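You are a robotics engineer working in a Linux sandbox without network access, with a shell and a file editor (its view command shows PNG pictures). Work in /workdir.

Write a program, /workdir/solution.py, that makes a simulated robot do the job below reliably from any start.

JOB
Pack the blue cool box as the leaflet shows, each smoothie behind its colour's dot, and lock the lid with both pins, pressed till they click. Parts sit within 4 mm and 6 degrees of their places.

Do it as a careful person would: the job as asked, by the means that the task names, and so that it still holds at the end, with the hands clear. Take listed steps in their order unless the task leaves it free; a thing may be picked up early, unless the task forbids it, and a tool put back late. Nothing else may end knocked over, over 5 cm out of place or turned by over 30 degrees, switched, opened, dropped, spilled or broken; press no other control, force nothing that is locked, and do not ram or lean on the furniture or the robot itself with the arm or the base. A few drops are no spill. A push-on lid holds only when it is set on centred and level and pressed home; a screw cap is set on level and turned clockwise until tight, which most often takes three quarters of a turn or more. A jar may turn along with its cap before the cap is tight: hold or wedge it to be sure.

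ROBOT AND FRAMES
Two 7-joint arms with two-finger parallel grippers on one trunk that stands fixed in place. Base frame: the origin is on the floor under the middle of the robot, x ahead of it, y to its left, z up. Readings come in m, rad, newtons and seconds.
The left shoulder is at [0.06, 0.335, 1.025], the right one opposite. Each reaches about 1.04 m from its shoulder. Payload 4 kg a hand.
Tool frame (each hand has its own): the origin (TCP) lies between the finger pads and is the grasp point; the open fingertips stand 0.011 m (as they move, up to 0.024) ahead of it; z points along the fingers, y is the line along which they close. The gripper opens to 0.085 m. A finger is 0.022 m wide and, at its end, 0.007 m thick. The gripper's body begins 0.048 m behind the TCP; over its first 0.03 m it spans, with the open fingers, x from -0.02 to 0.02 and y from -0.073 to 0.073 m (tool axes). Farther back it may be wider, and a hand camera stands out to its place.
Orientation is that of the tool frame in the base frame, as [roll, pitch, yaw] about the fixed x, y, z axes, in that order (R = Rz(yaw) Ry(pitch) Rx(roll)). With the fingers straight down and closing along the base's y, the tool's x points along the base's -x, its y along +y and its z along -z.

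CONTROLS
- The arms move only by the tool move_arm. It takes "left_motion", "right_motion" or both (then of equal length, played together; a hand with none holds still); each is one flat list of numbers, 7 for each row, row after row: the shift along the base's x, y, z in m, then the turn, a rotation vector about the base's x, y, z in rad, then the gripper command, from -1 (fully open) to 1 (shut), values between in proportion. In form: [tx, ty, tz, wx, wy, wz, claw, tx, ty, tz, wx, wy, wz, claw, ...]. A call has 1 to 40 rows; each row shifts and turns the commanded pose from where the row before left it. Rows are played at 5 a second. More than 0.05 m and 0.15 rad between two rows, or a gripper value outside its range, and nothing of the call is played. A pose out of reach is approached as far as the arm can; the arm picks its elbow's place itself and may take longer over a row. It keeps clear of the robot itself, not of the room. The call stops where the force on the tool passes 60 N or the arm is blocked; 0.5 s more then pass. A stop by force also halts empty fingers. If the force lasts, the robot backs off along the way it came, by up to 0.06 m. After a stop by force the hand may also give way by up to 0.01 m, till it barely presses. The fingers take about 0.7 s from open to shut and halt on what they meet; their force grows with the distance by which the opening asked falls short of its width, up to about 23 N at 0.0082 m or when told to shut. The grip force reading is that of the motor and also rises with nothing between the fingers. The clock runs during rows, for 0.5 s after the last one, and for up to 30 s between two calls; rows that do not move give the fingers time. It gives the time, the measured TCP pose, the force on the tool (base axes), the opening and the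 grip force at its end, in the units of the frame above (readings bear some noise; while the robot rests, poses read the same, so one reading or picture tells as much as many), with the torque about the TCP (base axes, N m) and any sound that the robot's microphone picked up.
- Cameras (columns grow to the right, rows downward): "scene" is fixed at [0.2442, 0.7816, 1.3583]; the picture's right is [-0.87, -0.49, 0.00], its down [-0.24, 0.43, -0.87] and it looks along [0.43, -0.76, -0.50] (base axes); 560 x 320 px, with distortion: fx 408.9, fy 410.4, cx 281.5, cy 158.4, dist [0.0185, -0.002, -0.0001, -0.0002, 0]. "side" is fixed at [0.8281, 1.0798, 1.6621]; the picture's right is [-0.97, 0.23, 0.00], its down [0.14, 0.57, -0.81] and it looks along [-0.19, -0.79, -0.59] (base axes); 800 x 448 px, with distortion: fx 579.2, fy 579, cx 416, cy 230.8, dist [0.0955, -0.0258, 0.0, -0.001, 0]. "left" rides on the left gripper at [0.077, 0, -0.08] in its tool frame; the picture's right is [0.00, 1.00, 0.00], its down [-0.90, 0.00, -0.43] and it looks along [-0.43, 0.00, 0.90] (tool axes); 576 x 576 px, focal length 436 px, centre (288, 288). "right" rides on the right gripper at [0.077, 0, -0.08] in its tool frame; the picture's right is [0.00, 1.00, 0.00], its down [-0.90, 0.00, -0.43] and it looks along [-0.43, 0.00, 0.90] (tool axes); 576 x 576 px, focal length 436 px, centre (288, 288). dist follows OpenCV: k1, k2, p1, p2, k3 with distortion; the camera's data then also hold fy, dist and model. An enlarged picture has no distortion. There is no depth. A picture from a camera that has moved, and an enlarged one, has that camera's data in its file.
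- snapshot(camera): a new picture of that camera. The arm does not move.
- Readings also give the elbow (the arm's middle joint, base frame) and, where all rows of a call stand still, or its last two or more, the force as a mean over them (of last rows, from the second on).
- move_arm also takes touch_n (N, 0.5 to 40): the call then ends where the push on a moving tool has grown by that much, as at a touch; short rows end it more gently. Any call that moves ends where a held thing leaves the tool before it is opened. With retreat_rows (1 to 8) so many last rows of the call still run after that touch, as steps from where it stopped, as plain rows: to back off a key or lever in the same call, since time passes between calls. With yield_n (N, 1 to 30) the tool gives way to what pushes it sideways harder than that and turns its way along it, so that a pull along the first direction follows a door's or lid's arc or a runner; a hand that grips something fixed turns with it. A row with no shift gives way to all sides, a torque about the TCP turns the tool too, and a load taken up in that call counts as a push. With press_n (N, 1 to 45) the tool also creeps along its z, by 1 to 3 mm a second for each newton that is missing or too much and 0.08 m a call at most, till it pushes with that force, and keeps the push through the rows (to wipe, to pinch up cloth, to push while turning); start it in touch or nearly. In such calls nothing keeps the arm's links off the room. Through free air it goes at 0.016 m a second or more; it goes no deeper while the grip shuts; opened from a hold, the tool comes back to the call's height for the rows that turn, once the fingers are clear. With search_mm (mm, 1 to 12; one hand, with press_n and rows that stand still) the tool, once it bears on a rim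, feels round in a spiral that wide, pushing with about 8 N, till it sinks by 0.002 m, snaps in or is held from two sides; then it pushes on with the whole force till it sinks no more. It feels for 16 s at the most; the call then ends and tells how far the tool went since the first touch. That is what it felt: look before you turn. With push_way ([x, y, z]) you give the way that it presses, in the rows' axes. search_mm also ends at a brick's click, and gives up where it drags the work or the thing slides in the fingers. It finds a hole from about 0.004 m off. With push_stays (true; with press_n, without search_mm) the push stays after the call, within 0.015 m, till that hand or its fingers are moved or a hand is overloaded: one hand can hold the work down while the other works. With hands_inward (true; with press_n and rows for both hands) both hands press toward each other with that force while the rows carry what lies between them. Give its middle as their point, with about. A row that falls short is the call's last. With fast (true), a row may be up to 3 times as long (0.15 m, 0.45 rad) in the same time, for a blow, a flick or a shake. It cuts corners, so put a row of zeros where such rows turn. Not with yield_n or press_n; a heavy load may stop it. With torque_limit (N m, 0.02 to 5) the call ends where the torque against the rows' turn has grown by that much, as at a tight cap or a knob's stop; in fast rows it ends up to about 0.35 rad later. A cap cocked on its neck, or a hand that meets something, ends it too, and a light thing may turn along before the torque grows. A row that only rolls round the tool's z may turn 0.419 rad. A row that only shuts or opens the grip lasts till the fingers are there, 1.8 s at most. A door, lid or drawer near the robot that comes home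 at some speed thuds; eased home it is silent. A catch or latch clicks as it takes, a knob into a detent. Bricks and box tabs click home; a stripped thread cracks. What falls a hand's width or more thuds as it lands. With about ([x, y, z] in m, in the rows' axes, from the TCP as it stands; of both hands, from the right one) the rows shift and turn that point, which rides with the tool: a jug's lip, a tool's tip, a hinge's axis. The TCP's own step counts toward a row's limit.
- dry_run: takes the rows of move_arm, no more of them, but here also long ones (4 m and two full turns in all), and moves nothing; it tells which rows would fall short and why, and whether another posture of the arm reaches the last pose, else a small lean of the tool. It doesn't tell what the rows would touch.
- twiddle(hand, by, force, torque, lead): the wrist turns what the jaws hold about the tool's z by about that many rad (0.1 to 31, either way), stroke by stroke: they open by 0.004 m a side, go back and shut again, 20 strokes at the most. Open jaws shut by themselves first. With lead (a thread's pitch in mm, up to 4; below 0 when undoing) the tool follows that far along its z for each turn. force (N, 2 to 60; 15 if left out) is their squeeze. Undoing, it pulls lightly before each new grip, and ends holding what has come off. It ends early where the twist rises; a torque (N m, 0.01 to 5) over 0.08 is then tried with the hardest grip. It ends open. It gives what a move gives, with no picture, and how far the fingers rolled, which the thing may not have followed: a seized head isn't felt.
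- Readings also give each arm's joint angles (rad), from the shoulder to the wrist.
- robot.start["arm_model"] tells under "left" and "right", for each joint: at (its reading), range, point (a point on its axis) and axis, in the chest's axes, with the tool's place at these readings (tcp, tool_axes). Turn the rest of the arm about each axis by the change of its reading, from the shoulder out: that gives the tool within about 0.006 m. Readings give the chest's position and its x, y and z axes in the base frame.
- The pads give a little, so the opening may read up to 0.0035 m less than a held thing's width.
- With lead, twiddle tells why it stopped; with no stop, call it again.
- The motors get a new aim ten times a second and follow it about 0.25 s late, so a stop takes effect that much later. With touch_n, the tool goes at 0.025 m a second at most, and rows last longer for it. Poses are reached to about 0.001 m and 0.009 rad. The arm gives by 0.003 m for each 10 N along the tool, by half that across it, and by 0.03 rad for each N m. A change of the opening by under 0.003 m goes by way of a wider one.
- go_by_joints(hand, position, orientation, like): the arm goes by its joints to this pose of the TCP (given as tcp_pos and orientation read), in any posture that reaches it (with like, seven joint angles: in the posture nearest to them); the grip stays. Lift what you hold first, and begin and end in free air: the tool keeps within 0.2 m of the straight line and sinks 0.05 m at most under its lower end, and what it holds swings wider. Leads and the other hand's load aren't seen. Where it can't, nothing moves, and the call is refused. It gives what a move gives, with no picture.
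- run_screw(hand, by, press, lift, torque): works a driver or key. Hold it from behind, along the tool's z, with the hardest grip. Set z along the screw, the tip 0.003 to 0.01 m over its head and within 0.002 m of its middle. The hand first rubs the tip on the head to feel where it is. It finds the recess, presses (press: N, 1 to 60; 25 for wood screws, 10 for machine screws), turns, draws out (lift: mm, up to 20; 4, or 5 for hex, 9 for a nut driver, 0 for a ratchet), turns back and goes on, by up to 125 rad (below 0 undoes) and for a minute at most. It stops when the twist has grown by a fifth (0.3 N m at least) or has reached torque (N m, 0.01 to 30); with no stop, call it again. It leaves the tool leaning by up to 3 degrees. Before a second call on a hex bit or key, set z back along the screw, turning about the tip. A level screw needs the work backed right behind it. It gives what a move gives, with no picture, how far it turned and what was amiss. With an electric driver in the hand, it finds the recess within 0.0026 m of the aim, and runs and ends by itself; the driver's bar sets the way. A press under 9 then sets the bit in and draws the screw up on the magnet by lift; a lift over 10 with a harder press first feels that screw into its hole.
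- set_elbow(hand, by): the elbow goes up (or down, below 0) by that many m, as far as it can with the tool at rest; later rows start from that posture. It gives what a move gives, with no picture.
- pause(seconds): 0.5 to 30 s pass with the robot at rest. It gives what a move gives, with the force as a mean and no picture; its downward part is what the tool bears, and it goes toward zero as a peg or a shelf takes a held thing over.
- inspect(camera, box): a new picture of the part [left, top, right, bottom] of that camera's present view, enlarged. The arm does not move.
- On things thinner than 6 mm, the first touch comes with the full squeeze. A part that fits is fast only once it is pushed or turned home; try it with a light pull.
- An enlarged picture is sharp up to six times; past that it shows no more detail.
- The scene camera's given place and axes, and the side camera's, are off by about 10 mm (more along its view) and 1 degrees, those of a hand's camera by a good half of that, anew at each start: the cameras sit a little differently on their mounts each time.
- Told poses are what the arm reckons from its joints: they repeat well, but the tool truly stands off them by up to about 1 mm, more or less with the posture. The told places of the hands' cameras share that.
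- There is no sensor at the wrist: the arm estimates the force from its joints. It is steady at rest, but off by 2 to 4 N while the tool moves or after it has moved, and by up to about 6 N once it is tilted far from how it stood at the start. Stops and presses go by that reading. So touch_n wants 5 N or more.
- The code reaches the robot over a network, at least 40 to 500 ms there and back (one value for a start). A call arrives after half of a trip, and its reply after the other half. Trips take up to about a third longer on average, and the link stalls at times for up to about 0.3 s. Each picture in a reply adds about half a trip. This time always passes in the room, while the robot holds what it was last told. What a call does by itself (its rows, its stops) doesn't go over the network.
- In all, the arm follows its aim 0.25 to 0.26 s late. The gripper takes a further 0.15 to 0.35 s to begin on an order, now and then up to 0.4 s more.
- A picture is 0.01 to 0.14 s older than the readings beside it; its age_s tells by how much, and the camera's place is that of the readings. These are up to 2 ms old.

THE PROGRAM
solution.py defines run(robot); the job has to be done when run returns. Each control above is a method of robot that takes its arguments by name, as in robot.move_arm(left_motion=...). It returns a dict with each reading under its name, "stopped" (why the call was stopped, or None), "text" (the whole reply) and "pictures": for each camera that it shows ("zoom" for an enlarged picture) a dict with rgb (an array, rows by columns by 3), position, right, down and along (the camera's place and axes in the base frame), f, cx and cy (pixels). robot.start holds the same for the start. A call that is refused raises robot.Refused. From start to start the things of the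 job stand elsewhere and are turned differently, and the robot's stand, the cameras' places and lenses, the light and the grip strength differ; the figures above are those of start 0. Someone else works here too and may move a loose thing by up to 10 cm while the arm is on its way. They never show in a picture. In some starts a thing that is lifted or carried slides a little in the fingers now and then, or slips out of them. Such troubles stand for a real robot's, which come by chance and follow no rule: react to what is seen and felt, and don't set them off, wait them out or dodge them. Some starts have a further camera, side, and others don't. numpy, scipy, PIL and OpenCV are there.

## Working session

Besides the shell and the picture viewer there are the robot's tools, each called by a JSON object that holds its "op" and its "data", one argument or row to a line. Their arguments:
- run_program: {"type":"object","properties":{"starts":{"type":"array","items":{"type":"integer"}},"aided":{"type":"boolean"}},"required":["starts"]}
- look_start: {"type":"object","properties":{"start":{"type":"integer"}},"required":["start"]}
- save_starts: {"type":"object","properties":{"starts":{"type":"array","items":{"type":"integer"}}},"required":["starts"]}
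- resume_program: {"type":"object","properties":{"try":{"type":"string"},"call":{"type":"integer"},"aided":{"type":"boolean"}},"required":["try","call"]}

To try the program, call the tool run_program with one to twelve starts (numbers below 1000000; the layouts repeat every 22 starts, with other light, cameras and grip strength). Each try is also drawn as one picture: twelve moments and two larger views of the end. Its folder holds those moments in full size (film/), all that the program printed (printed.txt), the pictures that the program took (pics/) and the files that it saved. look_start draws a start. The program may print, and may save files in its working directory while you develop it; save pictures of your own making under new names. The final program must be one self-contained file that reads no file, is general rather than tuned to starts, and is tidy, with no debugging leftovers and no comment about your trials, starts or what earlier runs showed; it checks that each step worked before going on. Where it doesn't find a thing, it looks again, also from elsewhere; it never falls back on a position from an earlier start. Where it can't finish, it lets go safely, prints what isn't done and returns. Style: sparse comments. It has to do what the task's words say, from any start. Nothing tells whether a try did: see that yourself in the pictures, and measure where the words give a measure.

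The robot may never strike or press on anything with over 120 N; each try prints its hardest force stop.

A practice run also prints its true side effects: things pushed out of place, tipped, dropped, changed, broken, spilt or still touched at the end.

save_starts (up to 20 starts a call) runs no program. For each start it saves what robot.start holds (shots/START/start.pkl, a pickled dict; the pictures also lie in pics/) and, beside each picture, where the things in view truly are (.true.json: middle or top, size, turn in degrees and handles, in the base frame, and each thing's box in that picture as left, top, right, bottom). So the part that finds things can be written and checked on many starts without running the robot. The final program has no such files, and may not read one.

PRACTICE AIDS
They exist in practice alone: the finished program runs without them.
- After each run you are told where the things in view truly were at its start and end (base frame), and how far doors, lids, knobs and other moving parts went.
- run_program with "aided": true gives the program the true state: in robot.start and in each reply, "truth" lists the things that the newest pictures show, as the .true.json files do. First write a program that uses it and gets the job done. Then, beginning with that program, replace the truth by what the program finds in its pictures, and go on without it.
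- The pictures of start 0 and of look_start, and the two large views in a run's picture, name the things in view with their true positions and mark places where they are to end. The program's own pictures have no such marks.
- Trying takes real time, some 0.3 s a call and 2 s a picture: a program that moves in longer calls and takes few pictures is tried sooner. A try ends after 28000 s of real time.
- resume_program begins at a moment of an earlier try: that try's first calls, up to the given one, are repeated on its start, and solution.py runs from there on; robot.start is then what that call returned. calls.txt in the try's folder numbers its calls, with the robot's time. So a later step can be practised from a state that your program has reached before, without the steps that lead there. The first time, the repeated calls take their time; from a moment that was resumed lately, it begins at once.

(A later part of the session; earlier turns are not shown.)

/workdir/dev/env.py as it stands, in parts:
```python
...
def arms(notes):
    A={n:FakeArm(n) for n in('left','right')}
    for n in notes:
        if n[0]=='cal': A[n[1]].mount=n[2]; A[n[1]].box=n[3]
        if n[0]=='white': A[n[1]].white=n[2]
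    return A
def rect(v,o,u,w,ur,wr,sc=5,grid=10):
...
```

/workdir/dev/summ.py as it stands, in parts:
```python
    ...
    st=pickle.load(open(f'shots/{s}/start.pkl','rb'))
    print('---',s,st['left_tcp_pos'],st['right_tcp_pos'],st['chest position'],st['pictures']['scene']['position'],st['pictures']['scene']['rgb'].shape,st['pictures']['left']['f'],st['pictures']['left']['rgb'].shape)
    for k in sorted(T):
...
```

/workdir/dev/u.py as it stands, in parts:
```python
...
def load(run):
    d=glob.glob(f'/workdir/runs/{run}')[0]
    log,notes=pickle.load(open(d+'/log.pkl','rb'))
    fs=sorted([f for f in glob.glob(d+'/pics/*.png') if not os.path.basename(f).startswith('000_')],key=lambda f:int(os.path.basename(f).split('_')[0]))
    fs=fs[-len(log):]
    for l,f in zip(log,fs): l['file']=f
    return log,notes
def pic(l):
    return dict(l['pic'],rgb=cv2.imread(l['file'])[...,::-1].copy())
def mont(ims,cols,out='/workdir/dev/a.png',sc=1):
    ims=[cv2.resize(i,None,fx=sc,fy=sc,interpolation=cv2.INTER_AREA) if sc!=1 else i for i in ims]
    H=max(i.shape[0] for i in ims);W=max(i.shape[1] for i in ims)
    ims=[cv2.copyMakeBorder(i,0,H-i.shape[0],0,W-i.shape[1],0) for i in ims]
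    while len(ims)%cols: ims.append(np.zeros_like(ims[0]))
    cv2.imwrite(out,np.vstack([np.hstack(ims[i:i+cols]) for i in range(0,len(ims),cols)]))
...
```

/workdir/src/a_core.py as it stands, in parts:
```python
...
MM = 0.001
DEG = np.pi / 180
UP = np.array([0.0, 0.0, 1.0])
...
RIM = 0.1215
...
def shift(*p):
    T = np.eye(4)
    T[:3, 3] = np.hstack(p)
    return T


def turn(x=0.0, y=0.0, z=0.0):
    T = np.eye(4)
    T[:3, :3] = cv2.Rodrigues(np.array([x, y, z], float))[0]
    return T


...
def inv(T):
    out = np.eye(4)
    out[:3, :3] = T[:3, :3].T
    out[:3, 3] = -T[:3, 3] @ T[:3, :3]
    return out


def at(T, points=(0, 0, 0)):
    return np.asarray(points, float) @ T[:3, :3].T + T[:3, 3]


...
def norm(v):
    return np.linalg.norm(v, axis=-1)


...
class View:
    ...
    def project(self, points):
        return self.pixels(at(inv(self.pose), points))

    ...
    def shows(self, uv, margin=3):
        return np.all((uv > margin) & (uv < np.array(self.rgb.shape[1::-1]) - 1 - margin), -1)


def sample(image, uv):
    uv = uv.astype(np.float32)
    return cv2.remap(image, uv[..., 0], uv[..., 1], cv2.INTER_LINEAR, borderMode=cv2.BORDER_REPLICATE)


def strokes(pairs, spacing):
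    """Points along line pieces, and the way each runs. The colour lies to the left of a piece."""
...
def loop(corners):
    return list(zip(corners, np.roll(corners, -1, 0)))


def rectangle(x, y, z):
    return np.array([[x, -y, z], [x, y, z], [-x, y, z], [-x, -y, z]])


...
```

{"op": "run_program", "data": {
  "starts": [2],
  "aided": true
}}

```text
start 2: the program ran to its end; ended at 37 s after 24 calls; force stops 0; side effects: none; picture: runs/009_start2/film.png
truly, at the start (base frame, m): blue cool box middle [0.808, -0.024, 0.801], turned -89.0 degrees; short divider middle [0.592, 0.34, 0.785], turned -95.0 degrees; short divider middle [0.582, 0.204, 0.785], turned -95.0 degrees; long divider middle [0.542, 0.275, 0.785], turned -95.0 degrees; ice pack middle [0.643, 0.336, 0.799], turned -5.0 degrees; ice pack middle [0.632, 0.2, 0.799], turned -5.0 degrees; green smoothie bottle middle [0.579, -0.252, 0.799], turned -84.0 degrees; green smoothie bottle middle [0.663, -0.243, 0.799], turned -84.0 degrees; yellow smoothie bottle middle [0.589, -0.337, 0.799], turned -84.0 degrees; yellow smoothie bottle middle [0.673, -0.327, 0.799], turned -84.0 degrees; purple smoothie bottle middle [0.598, -0.421, 0.799], turned -84.0 degrees; purple smoothie bottle middle [0.682, -0.412, 0.799], turned -84.0 degrees; cool box lid middle [0.769, 0.257, 0.772], turned -95.0 degrees; locking pin middle [0.766, -0.26, 0.766], turned -84.0 degrees; locking pin middle [0.774, -0.329, 0.766], turned -84.0 degrees; yellow packing board middle [0.688, 0.264, 0.751], turned -95.0 degrees
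truly, at the end (base frame, m): blue cool box middle [0.808, -0.024, 0.801], turned -89.0 degrees; short divider middle [0.592, 0.34, 0.785], turned -95.0 degrees; short divider middle [0.582, 0.204, 0.785], turned -95.0 degrees; long divider middle [0.542, 0.275, 0.785], turned -95.0 degrees; ice pack middle [0.643, 0.336, 0.799], turned -5.0 degrees; ice pack middle [0.632, 0.2, 0.799], turned -5.0 degrees; green smoothie bottle middle [0.579, -0.252, 0.799], turned -84.0 degrees; green smoothie bottle middle [0.663, -0.243, 0.799], turned -84.0 degrees; yellow smoothie bottle middle [0.589, -0.337, 0.799], turned -84.0 degrees; yellow smoothie bottle middle [0.673, -0.327, 0.799], turned -84.0 degrees; purple smoothie bottle middle [0.598, -0.421, 0.799], turned -84.0 degrees; purple smoothie bottle middle [0.682, -0.412, 0.799], turned -84.0 degrees; cool box lid middle [0.769, 0.257, 0.772], turned -95.0 degrees; locking pin middle [0.766, -0.26, 0.766], turned -84.0 degrees; locking pin middle [0.774, -0.329, 0.766], turned -84.0 degrees; yellow packing board middle [0.688, 0.264, 0.751], turned -95.0 degrees
                                                                                                                                                                                                                                                                                                                                                                                                                                                                                                                                                                                                                                                                                                                                                                                                                                                                                                                                                                                                                                                                                                                                                                                                                                                                                                                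                                                                                                                                                                                                                                                                                                                                                                                                                                                                                                                                                                                                                                                                                                                                                                                                                                                                                                                                                                                                                                                                                                                                                                                                                                                                                end
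```

```bash
cd /workdir/dev && cut -c1-200 ../runs/009_start2/printed.txt | head -5; grep "^DRY" ../runs/009_start2/printed.txt | cut -c1-900; cat > t3.py <<'E'
from env import *
log,_=load('009_start2'); A=arms(load('007_start2')[1])
ims=[]
for l in log:
    v=View(pic(l),A['right']); o=np.array(l['read']['left_tcp_pos'])
    U,V=np.meshgrid(np.arange(-130,130,.5),np.arange(260,-40,-.5))
    uv=v.project(o+(U[...,None]*[1,0,0]+V[...,None]*at(turn(x=-45*DEG),UP))/1000)
    im=(255*(sample(v.rgb,uv)[...,::-1]/255.)**.5).astype(np.uint8).copy()
    for a in range(-120,130,20):
        cv2.putText(im,str(a),((a+130)*2-10,595),0,.35,(0,255,255))
        for b in range(-20,260,20):
            cv2.circle(im,((a+130)*2,(260-b)*2),1,(0,255,0),-1); cv2.putText(im,str(b),(0,(260-b)*2),0,.35,(0,255,255))
    ims.append(im)
mont(ims,3)
E
python3 t3.py
```

```text
   #1 r t 1.4 [0.4194, -0.3297, 1.0801] [3.14, 0.005, 3.141] F [-0.3, 0.8, -1.0] gap 0.0851   
   #2 r t 4.5 [0.5006, -0.2999, 1.1001] [-3.14, -0.003, 1.569] F [-1.7, -0.2, -0.2] gap 0.0851   
   #3 r t 7.0 [0.5496, -0.1266, 1.2547] [3.124, -1.232, 1.59] F [-0.8, -1.3, -0.1] gap 0.0851   
   #4 l t 13.4 [0.5508, 0.1001, 0.9497] [2.353, 0.0, 0.002] F [-0.8, -1.1, 2.7] gap 0.0851   
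   #5 l t 14.4 [0.5506, 0.0999, 0.9495] [2.354, -0.002, 0.0] F [0.0, -1.3, 2.9] gap 0.0851   
DRY {'stopped': None, 'text': 'every row is in reach', 'every row is in reach': '', 'pictures': {}}
DRY {'stopped': None, 'text': 'left hand would fall short: row 1, 2 (row 1: joint 4 at its end (1 is at the shoulder); short by 0.069 m and 0.0 rad; no clear posture reaches the last pose from here)', 'left hand would fall short': 'row 1, 2 (row 1: joint 4 at its end (1 is at the shoulder); short by 0.069 m and 0.0 rad; no clear posture reaches the last pose from here)', 'pictures': {}}
DRY {'stopped': None, 'text': 'left hand would fall short: row 2 (row 2: joint 7 at its end (1 is at the shoulder); short by 0.0 m and 0.262 rad; another posture of the arm reaches the last pose)', 'left hand would fall short': 'row 2 (row 2: joint 7 at its end (1 is at the shoulder); short by 0.0 m and 0.262 rad; another posture of the arm reaches the last pose)', 'pictures': {}}
```

View /workdir/dev/a.png

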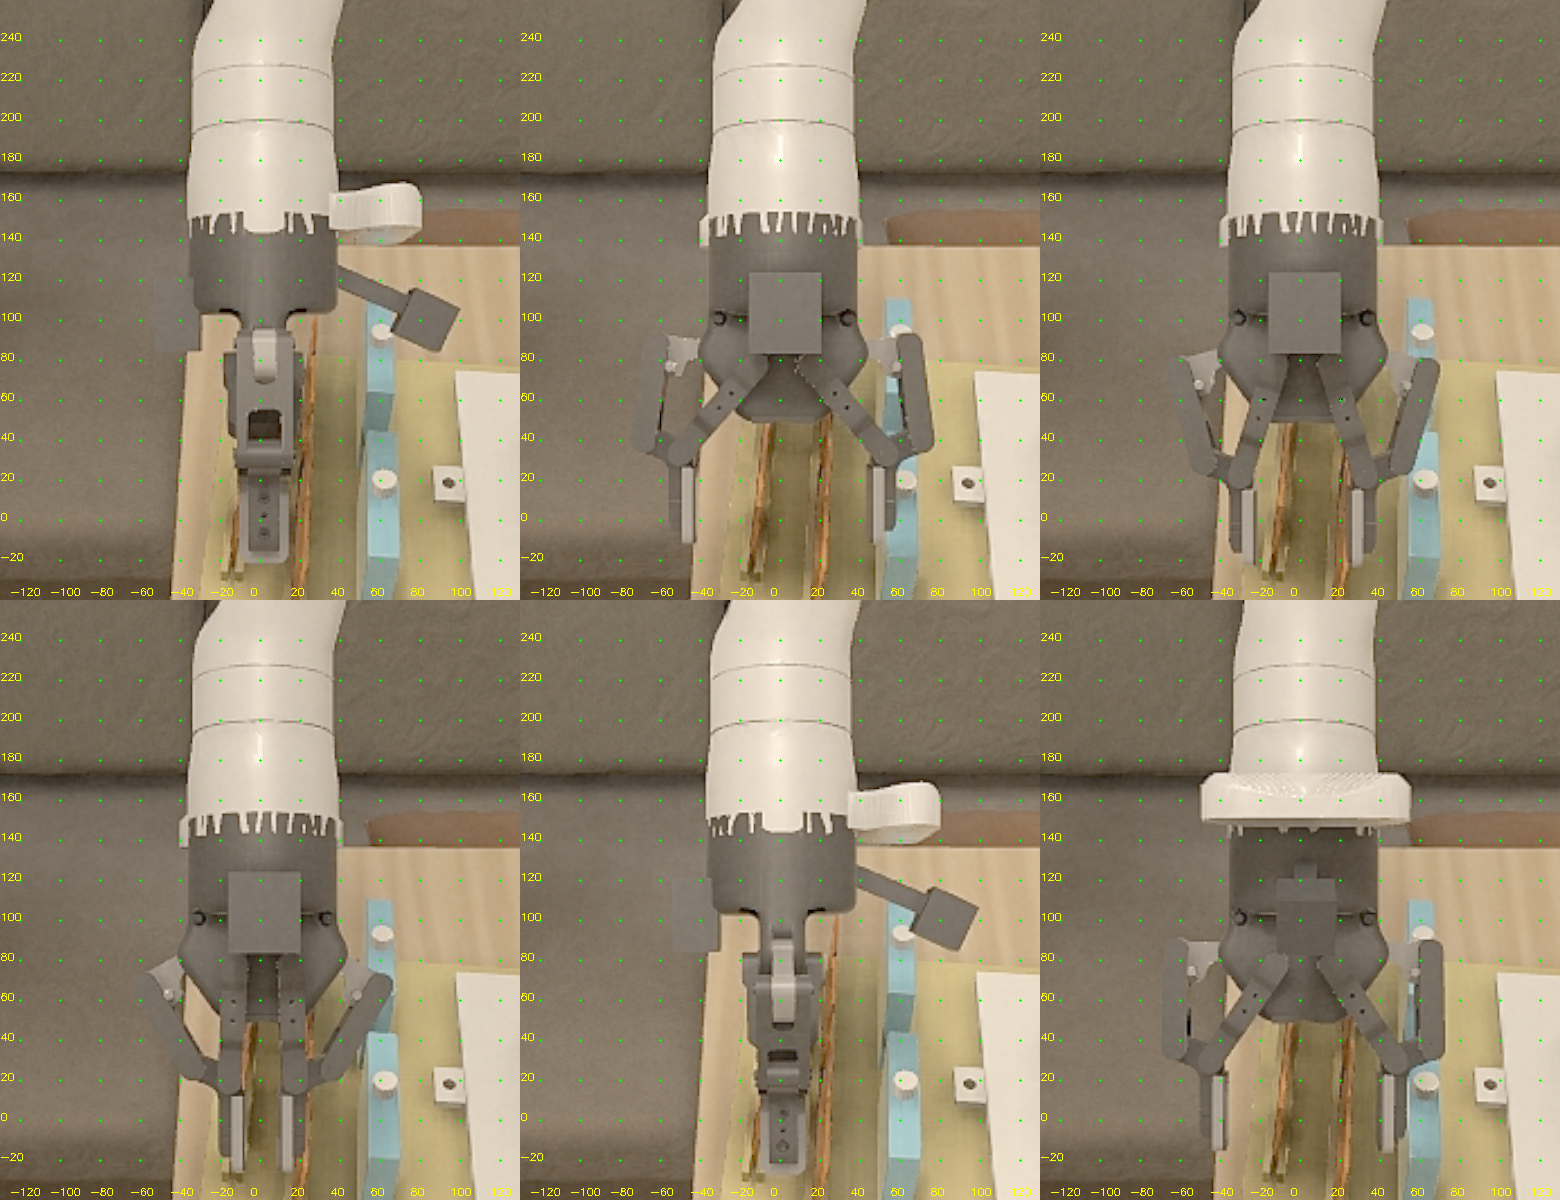

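```bash
cd /workdir/dev && cat > t4.py <<'E'
from env import *
ims=[]
for s,i,c,yaw,r,sc in ((7,61,[0.632,-0.409,0.77],0,60,5),(7,62,[0.632,-0.409,0.77],0,60,5),(5,62,[0.621,-0.293,0.77],-35,60,5),(7,72,[0.723,-0.18,0.751],-59,25,12)):
    log,n=load(f'007_start{s}'); A=arms(n); v=View(pic(log[i]),A['right'])
    T=turn(z=yaw*DEG)
    ims.append(rect(v,c,T[:3,1],-T[:3,0],(-r*.6,r*.6),(-r,r),sc))
mont(ims,4)
E
python3 t4.py
```

```text
(no output)
```

View /workdir/dev/a.png

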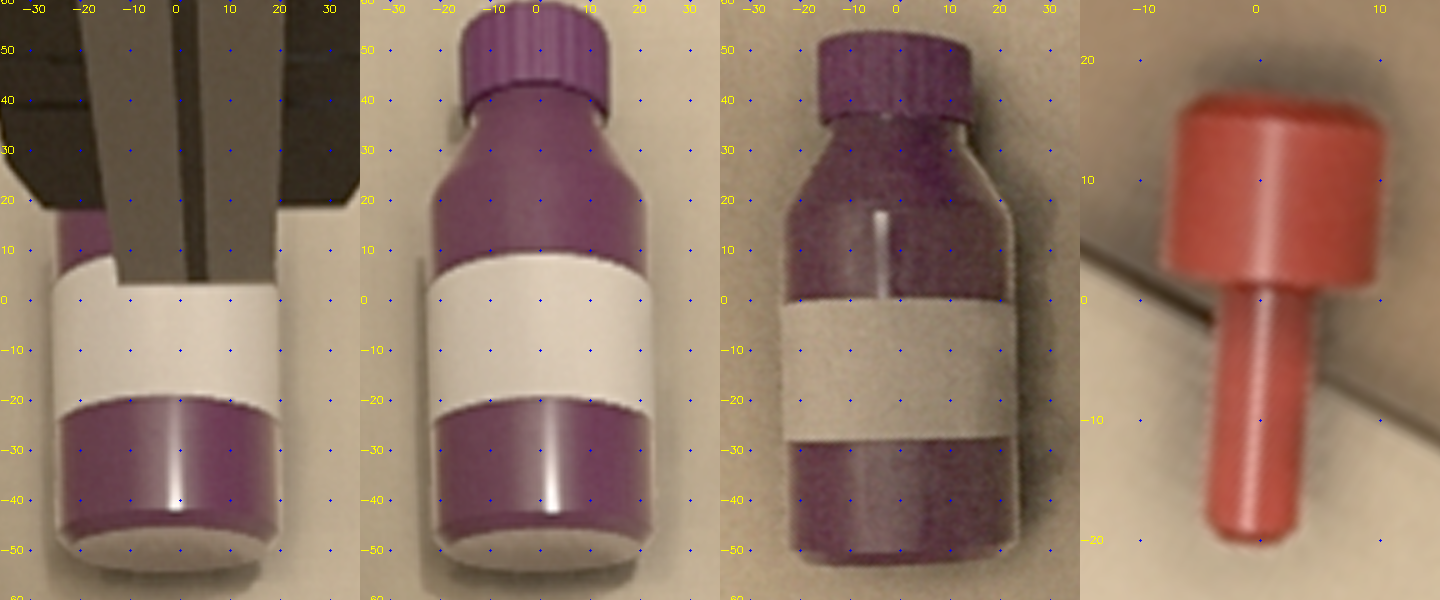

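```bash
cd /workdir/dev && cat > truth.py <<'E'
from env import *
def _block(x,y,z): return np.array([[a,b,c] for a in x for b in y for c in z],float)*MM
def _lathe(*profile):
    a=np.arange(24)*np.pi/12
    return np.array([[r*np.cos(t),r*np.sin(t),z] for r,z in profile for t in a])*MM
def _bottle(c): return [(c+'body',_lathe((21,1),(21,24))),('label',_lathe((22,24),(22,51))),(c+'body',_lathe((21,51),(21,68),(12,87))),(c,_lathe((15,87),(15,102)))]
P={'short divider':[('orange',_block((-1.5,1.5),(-51.5,51.5),(14,75)))],'long divider':[('orange',_block((-1.5,1.5),(-77.5,77.5),(14,75)))],
'ice pack':[('cyan',_block((-10,10),(-50.5,50.5),(0,90))),('cap',_lathe((8,90),(8,102)))],
'cool box lid':[('white',_block((-63,63),(-116,116),(4,18))),('handle',_block((-7,7),(-44,44),(18,48)))],
'locking pin':[('red',_lathe((9,21),(9,36)))],'blue cool box':[('box',_block((-63,63),(-116,116),(0,122)))],
**{c+' smoothie bottle':_bottle(c) for c in('green','yellow','purple')}}
def frame(t):
    a=t['yaw']+(0 if t['name']=='ice pack' else 90)
    if 'bottle' in t['name'] or 'pin' in t['name']: a=0
    T=shift(t['centre'][:2],t['foot_top_z'][0])@turn(z=a*DEG)
    if 'divider' in t['name'] and 2<=t['tilt']<=8: T=T@shift(0,0,.0375)@turn(y=-t['tilt']*DEG)@shift(0,0,-.0375)
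    return T
S=(1,2,3,4,5,7,8,10,11,15,16,21)
E
cat > t5.py <<'E'
from truth import *
D={}
for s in S:
    log,notes=load(f'007_start{s}'); A=arms(notes)
    W={'left':[],'right':[]}
    for l in log:
        if l['tag'] in('near','obsL','obsR'):
            a=A[l['cam']]; v=View(pic(l),a); pts=at(a.box,strokes(loop(rectangle(.0538,.1067,RIM)),.004)[0]); uv=v.project(pts); uv=uv[v.shows(uv)]
            w=np.median(sample(v.rgb,uv[None])[0],0)
            pts=at(a.box,strokes(loop(rectangle(.0525,.105,RIM-.012)),.004)[0]); uv=v.project(pts); uv=uv[v.shows(uv)]; c=sample(v.rgb,uv[None])[0]; c=c[(c[:,2]<c[:,0])&(c[:,1]>50)]
            W[l['cam']].append((w,np.median(c,0)))
    for n in W:
        w=np.array(W[n]); A[n].white=np.median(w[:,0],0)
        print(s,n,w[:,0,1].round(),'rg',np.log(w[:,0,0]/w[:,0,1]).round(2),'bg',np.log(w[:,0,2]/w[:,0,1]).round(2),'wall',np.log(w[:,1,0]/w[:,1,1]).mean().round(2),np.log(w[:,1,2]/w[:,1,1]).mean().round(2))
    D[s]={n:A[n].white for n in A}
pickle.dump(D,open('white.pkl','wb'))
E
python3 t5.py
```

```text
1 left [183. 171. 161. 227.] rg [0.11 0.11 0.11 0.09] bg [-0.15 -0.15 -0.16 -0.12] wall 0.15 -0.21
1 right [182. 142. 147. 214.] rg [0.14 0.15 0.15 0.13] bg [-0.15 -0.18 -0.17 -0.13] wall 0.19 -0.24
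2 left [164. 160. 171. 214.] rg [0.1  0.09 0.09 0.08] bg [-0.15 -0.15 -0.15 -0.13] wall 0.12 -0.21
2 right [180. 155. 159. 214.] rg [0.11 0.12 0.12 0.1 ] bg [-0.17 -0.2  -0.2  -0.15] wall 0.15 -0.25
3 left [164. 164. 163. 192.] rg [0.09 0.1  0.09 0.07] bg [-0.09 -0.13 -0.12 -0.1 ] wall 0.13 -0.19
3 right [183. 146. 132. 184.] rg [0.08 0.09 0.09 0.08] bg [-0.12 -0.13 -0.15 -0.13] wall 0.11 -0.19
4 left [169. 157. 146. 191.] rg [0.13 0.13 0.14 0.13] bg [-0.11 -0.14 -0.13 -0.13] wall 0.18 -0.2
4 right [178. 137. 138. 172.] rg [0.16 0.18 0.18 0.16] bg [-0.16 -0.18 -0.2  -0.15] wall 0.22 -0.23
5 left [150. 142. 147. 177.] rg [0.13 0.12 0.15 0.13] bg [-0.14 -0.1  -0.16 -0.15] wall 0.18 -0.24
5 right [172. 156. 149. 188.] rg [0.11 0.12 0.13 0.1 ] bg [-0.14 -0.17 -0.17 -0.12] wall 0.15 -0.22
7 left [201. 180. 188. 230.] rg [0.09 0.08 0.11 0.07] bg [-0.11 -0.1  -0.11 -0.09] wall 0.14 -0.19
7 right [211. 168. 167. 231.] rg [0.09 0.1  0.1  0.07] bg [-0.12 -0.14 -0.14 -0.1 ] wall 0.13 -0.2
8 left [170. 152. 166. 191.] rg [0.1  0.09 0.08 0.08] bg [-0.12 -0.12 -0.06 -0.09] wall 0.14 -0.18
8 right [183. 154. 152. 205.] rg [0.15 0.17 0.18 0.13] bg [-0.12 -0.16 -0.17 -0.12] wall 0.2 -0.22
10 left [185. 176. 173. 205.] rg [0.07 0.07 0.07 0.04] bg [-0.1  -0.09 -0.08 -0.07] wall 0.1 -0.14
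10 right [205. 163. 167. 231.] rg [0.09 0.1  0.11 0.07] bg [-0.12 -0.12 -0.15 -0.1 ] wall 0.14 -0.2
11 left [177. 170. 163. 212.] rg [0.09 0.09 0.09 0.08] bg [-0.12 -0.13 -0.09 -0.11] wall 0.12 -0.19
11 right [178. 144. 134. 200.] rg [0.1  0.11 0.11 0.09] bg [-0.15 -0.17 -0.19 -0.14] wall 0.15 -0.22
15 left [181. 188. 163. 212.] rg [0.13 0.13 0.13 0.1 ] bg [-0.16 -0.15 -0.15 -0.14] wall 0.16 -0.21
15 right [209. 145. 152. 190.] rg [0.11 0.11 0.12 0.1 ] bg [-0.14 -0.15 -0.16 -0.12] wall 0.15 -0.21
16 left [209. 184. 177. 200.] rg [0.04 0.02 0.03 0.03] bg [-0.1  -0.03 -0.07 -0.1 ] wall 0.06 -0.15
16 right [182. 137. 141. 185.] rg [0.12 0.13 0.13 0.11] bg [-0.16 -0.2  -0.21 -0.15] wall 0.15 -0.23
21 left [190. 164. 155. 217.] rg [0.11 0.11 0.1  0.08] bg [-0.14 -0.14 -0.15 -0.12] wall 0.14 -0.21
21 right [179. 146. 154. 216.] rg [0.11 0.11 0.12 0.09] bg [-0.13 -0.16 -0.16 -0.11] wall 0.14 -0.2
```

```bash
cd /workdir/dev && cat > t6.py <<'E'
from truth import *
D=pickle.load(open('white.pkl','rb')); rng=np.random.default_rng(0)
names=['bg','orange','cyan','cap','white','handle','red','box','label','green','yellow','purple','greenbody','yellowbody','purplebody']
C={n:[] for n in names}
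for s in (1,2,4,11,16,21,15,8):
    log,notes=load(f'007_start{s}'); A=arms(notes)
    for l in log:
        if not l['tag'].startswith(('survey','hover','held','watch','lid')): continue
        a=A[l['cam']]; v=View(pic(l),a); lab=np.zeros(v.rgb.shape[:2],np.uint8); items=[]
        for t in l['truth']:
            if t['name'] in P and t['tilt']<10:
                T=frame(t)
                for c,pts in P[t['name']]:
                    w=at(T,pts); d=norm(w.mean(0)-at(v.pose))
                    inbox=abs(at(inv(a.box),t['centre'])-[0,0,.06])<[.06,.11,.06]
                    if (at(inv(v.pose),w)[:,2]>.02).all() and (c=='box' or not inbox.all()): items.append((d,c,cv2.convexHull(v.project(w).astype(np.int32))))
        for d,c,h in sorted(items,key=lambda i:-i[0]): cv2.fillConvexPoly(lab,h,names.index(c))
        k=np.ones((7,7),np.uint8); ok=cv2.erode(lab,k)==cv2.dilate(lab,k)
        w=D[s][l['cam']]; w=w/w[1]*170
        L=np.log((cv2.GaussianBlur(v.rgb,(0,0),.8)/w*170+4)/174)
        for i,n in enumerate(names):
            m=(lab==i)&ok
            if n=='bg': m&=cv2.dilate(lab,np.ones((41,41),np.uint8))==0
            x=L[m]
            if len(x): C[n].append(x[rng.integers(len(x),size=min(len(x),1500))])
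C={n:np.vstack(c) for n,c in C.items()}; pickle.dump(C,open('col.pkl','wb'))
ims=[]
for n in names:
    x=C[n]; H=np.histogram2d(-(x[:,2]-x[:,1]),x[:,0]-x[:,1],300,[[-1,2],[-1,2]])[0]
    im=cv2.applyColorMap((255*np.log1p(H)/np.log1p(H.max())).astype(np.uint8),cv2.COLORMAP_INFERNO)
    for a in range(0,300,25):
        for b in range(0,300,25): im[a,b]=255
    im[100,::2]=128; im[::2,100]=128
    cv2.putText(im,n,(150,20),0,.6,(0,255,0),1); ims.append(im)
mont(ims,5,sc=1.2)
E
python3 t6.py
```

```text
(no output)
```

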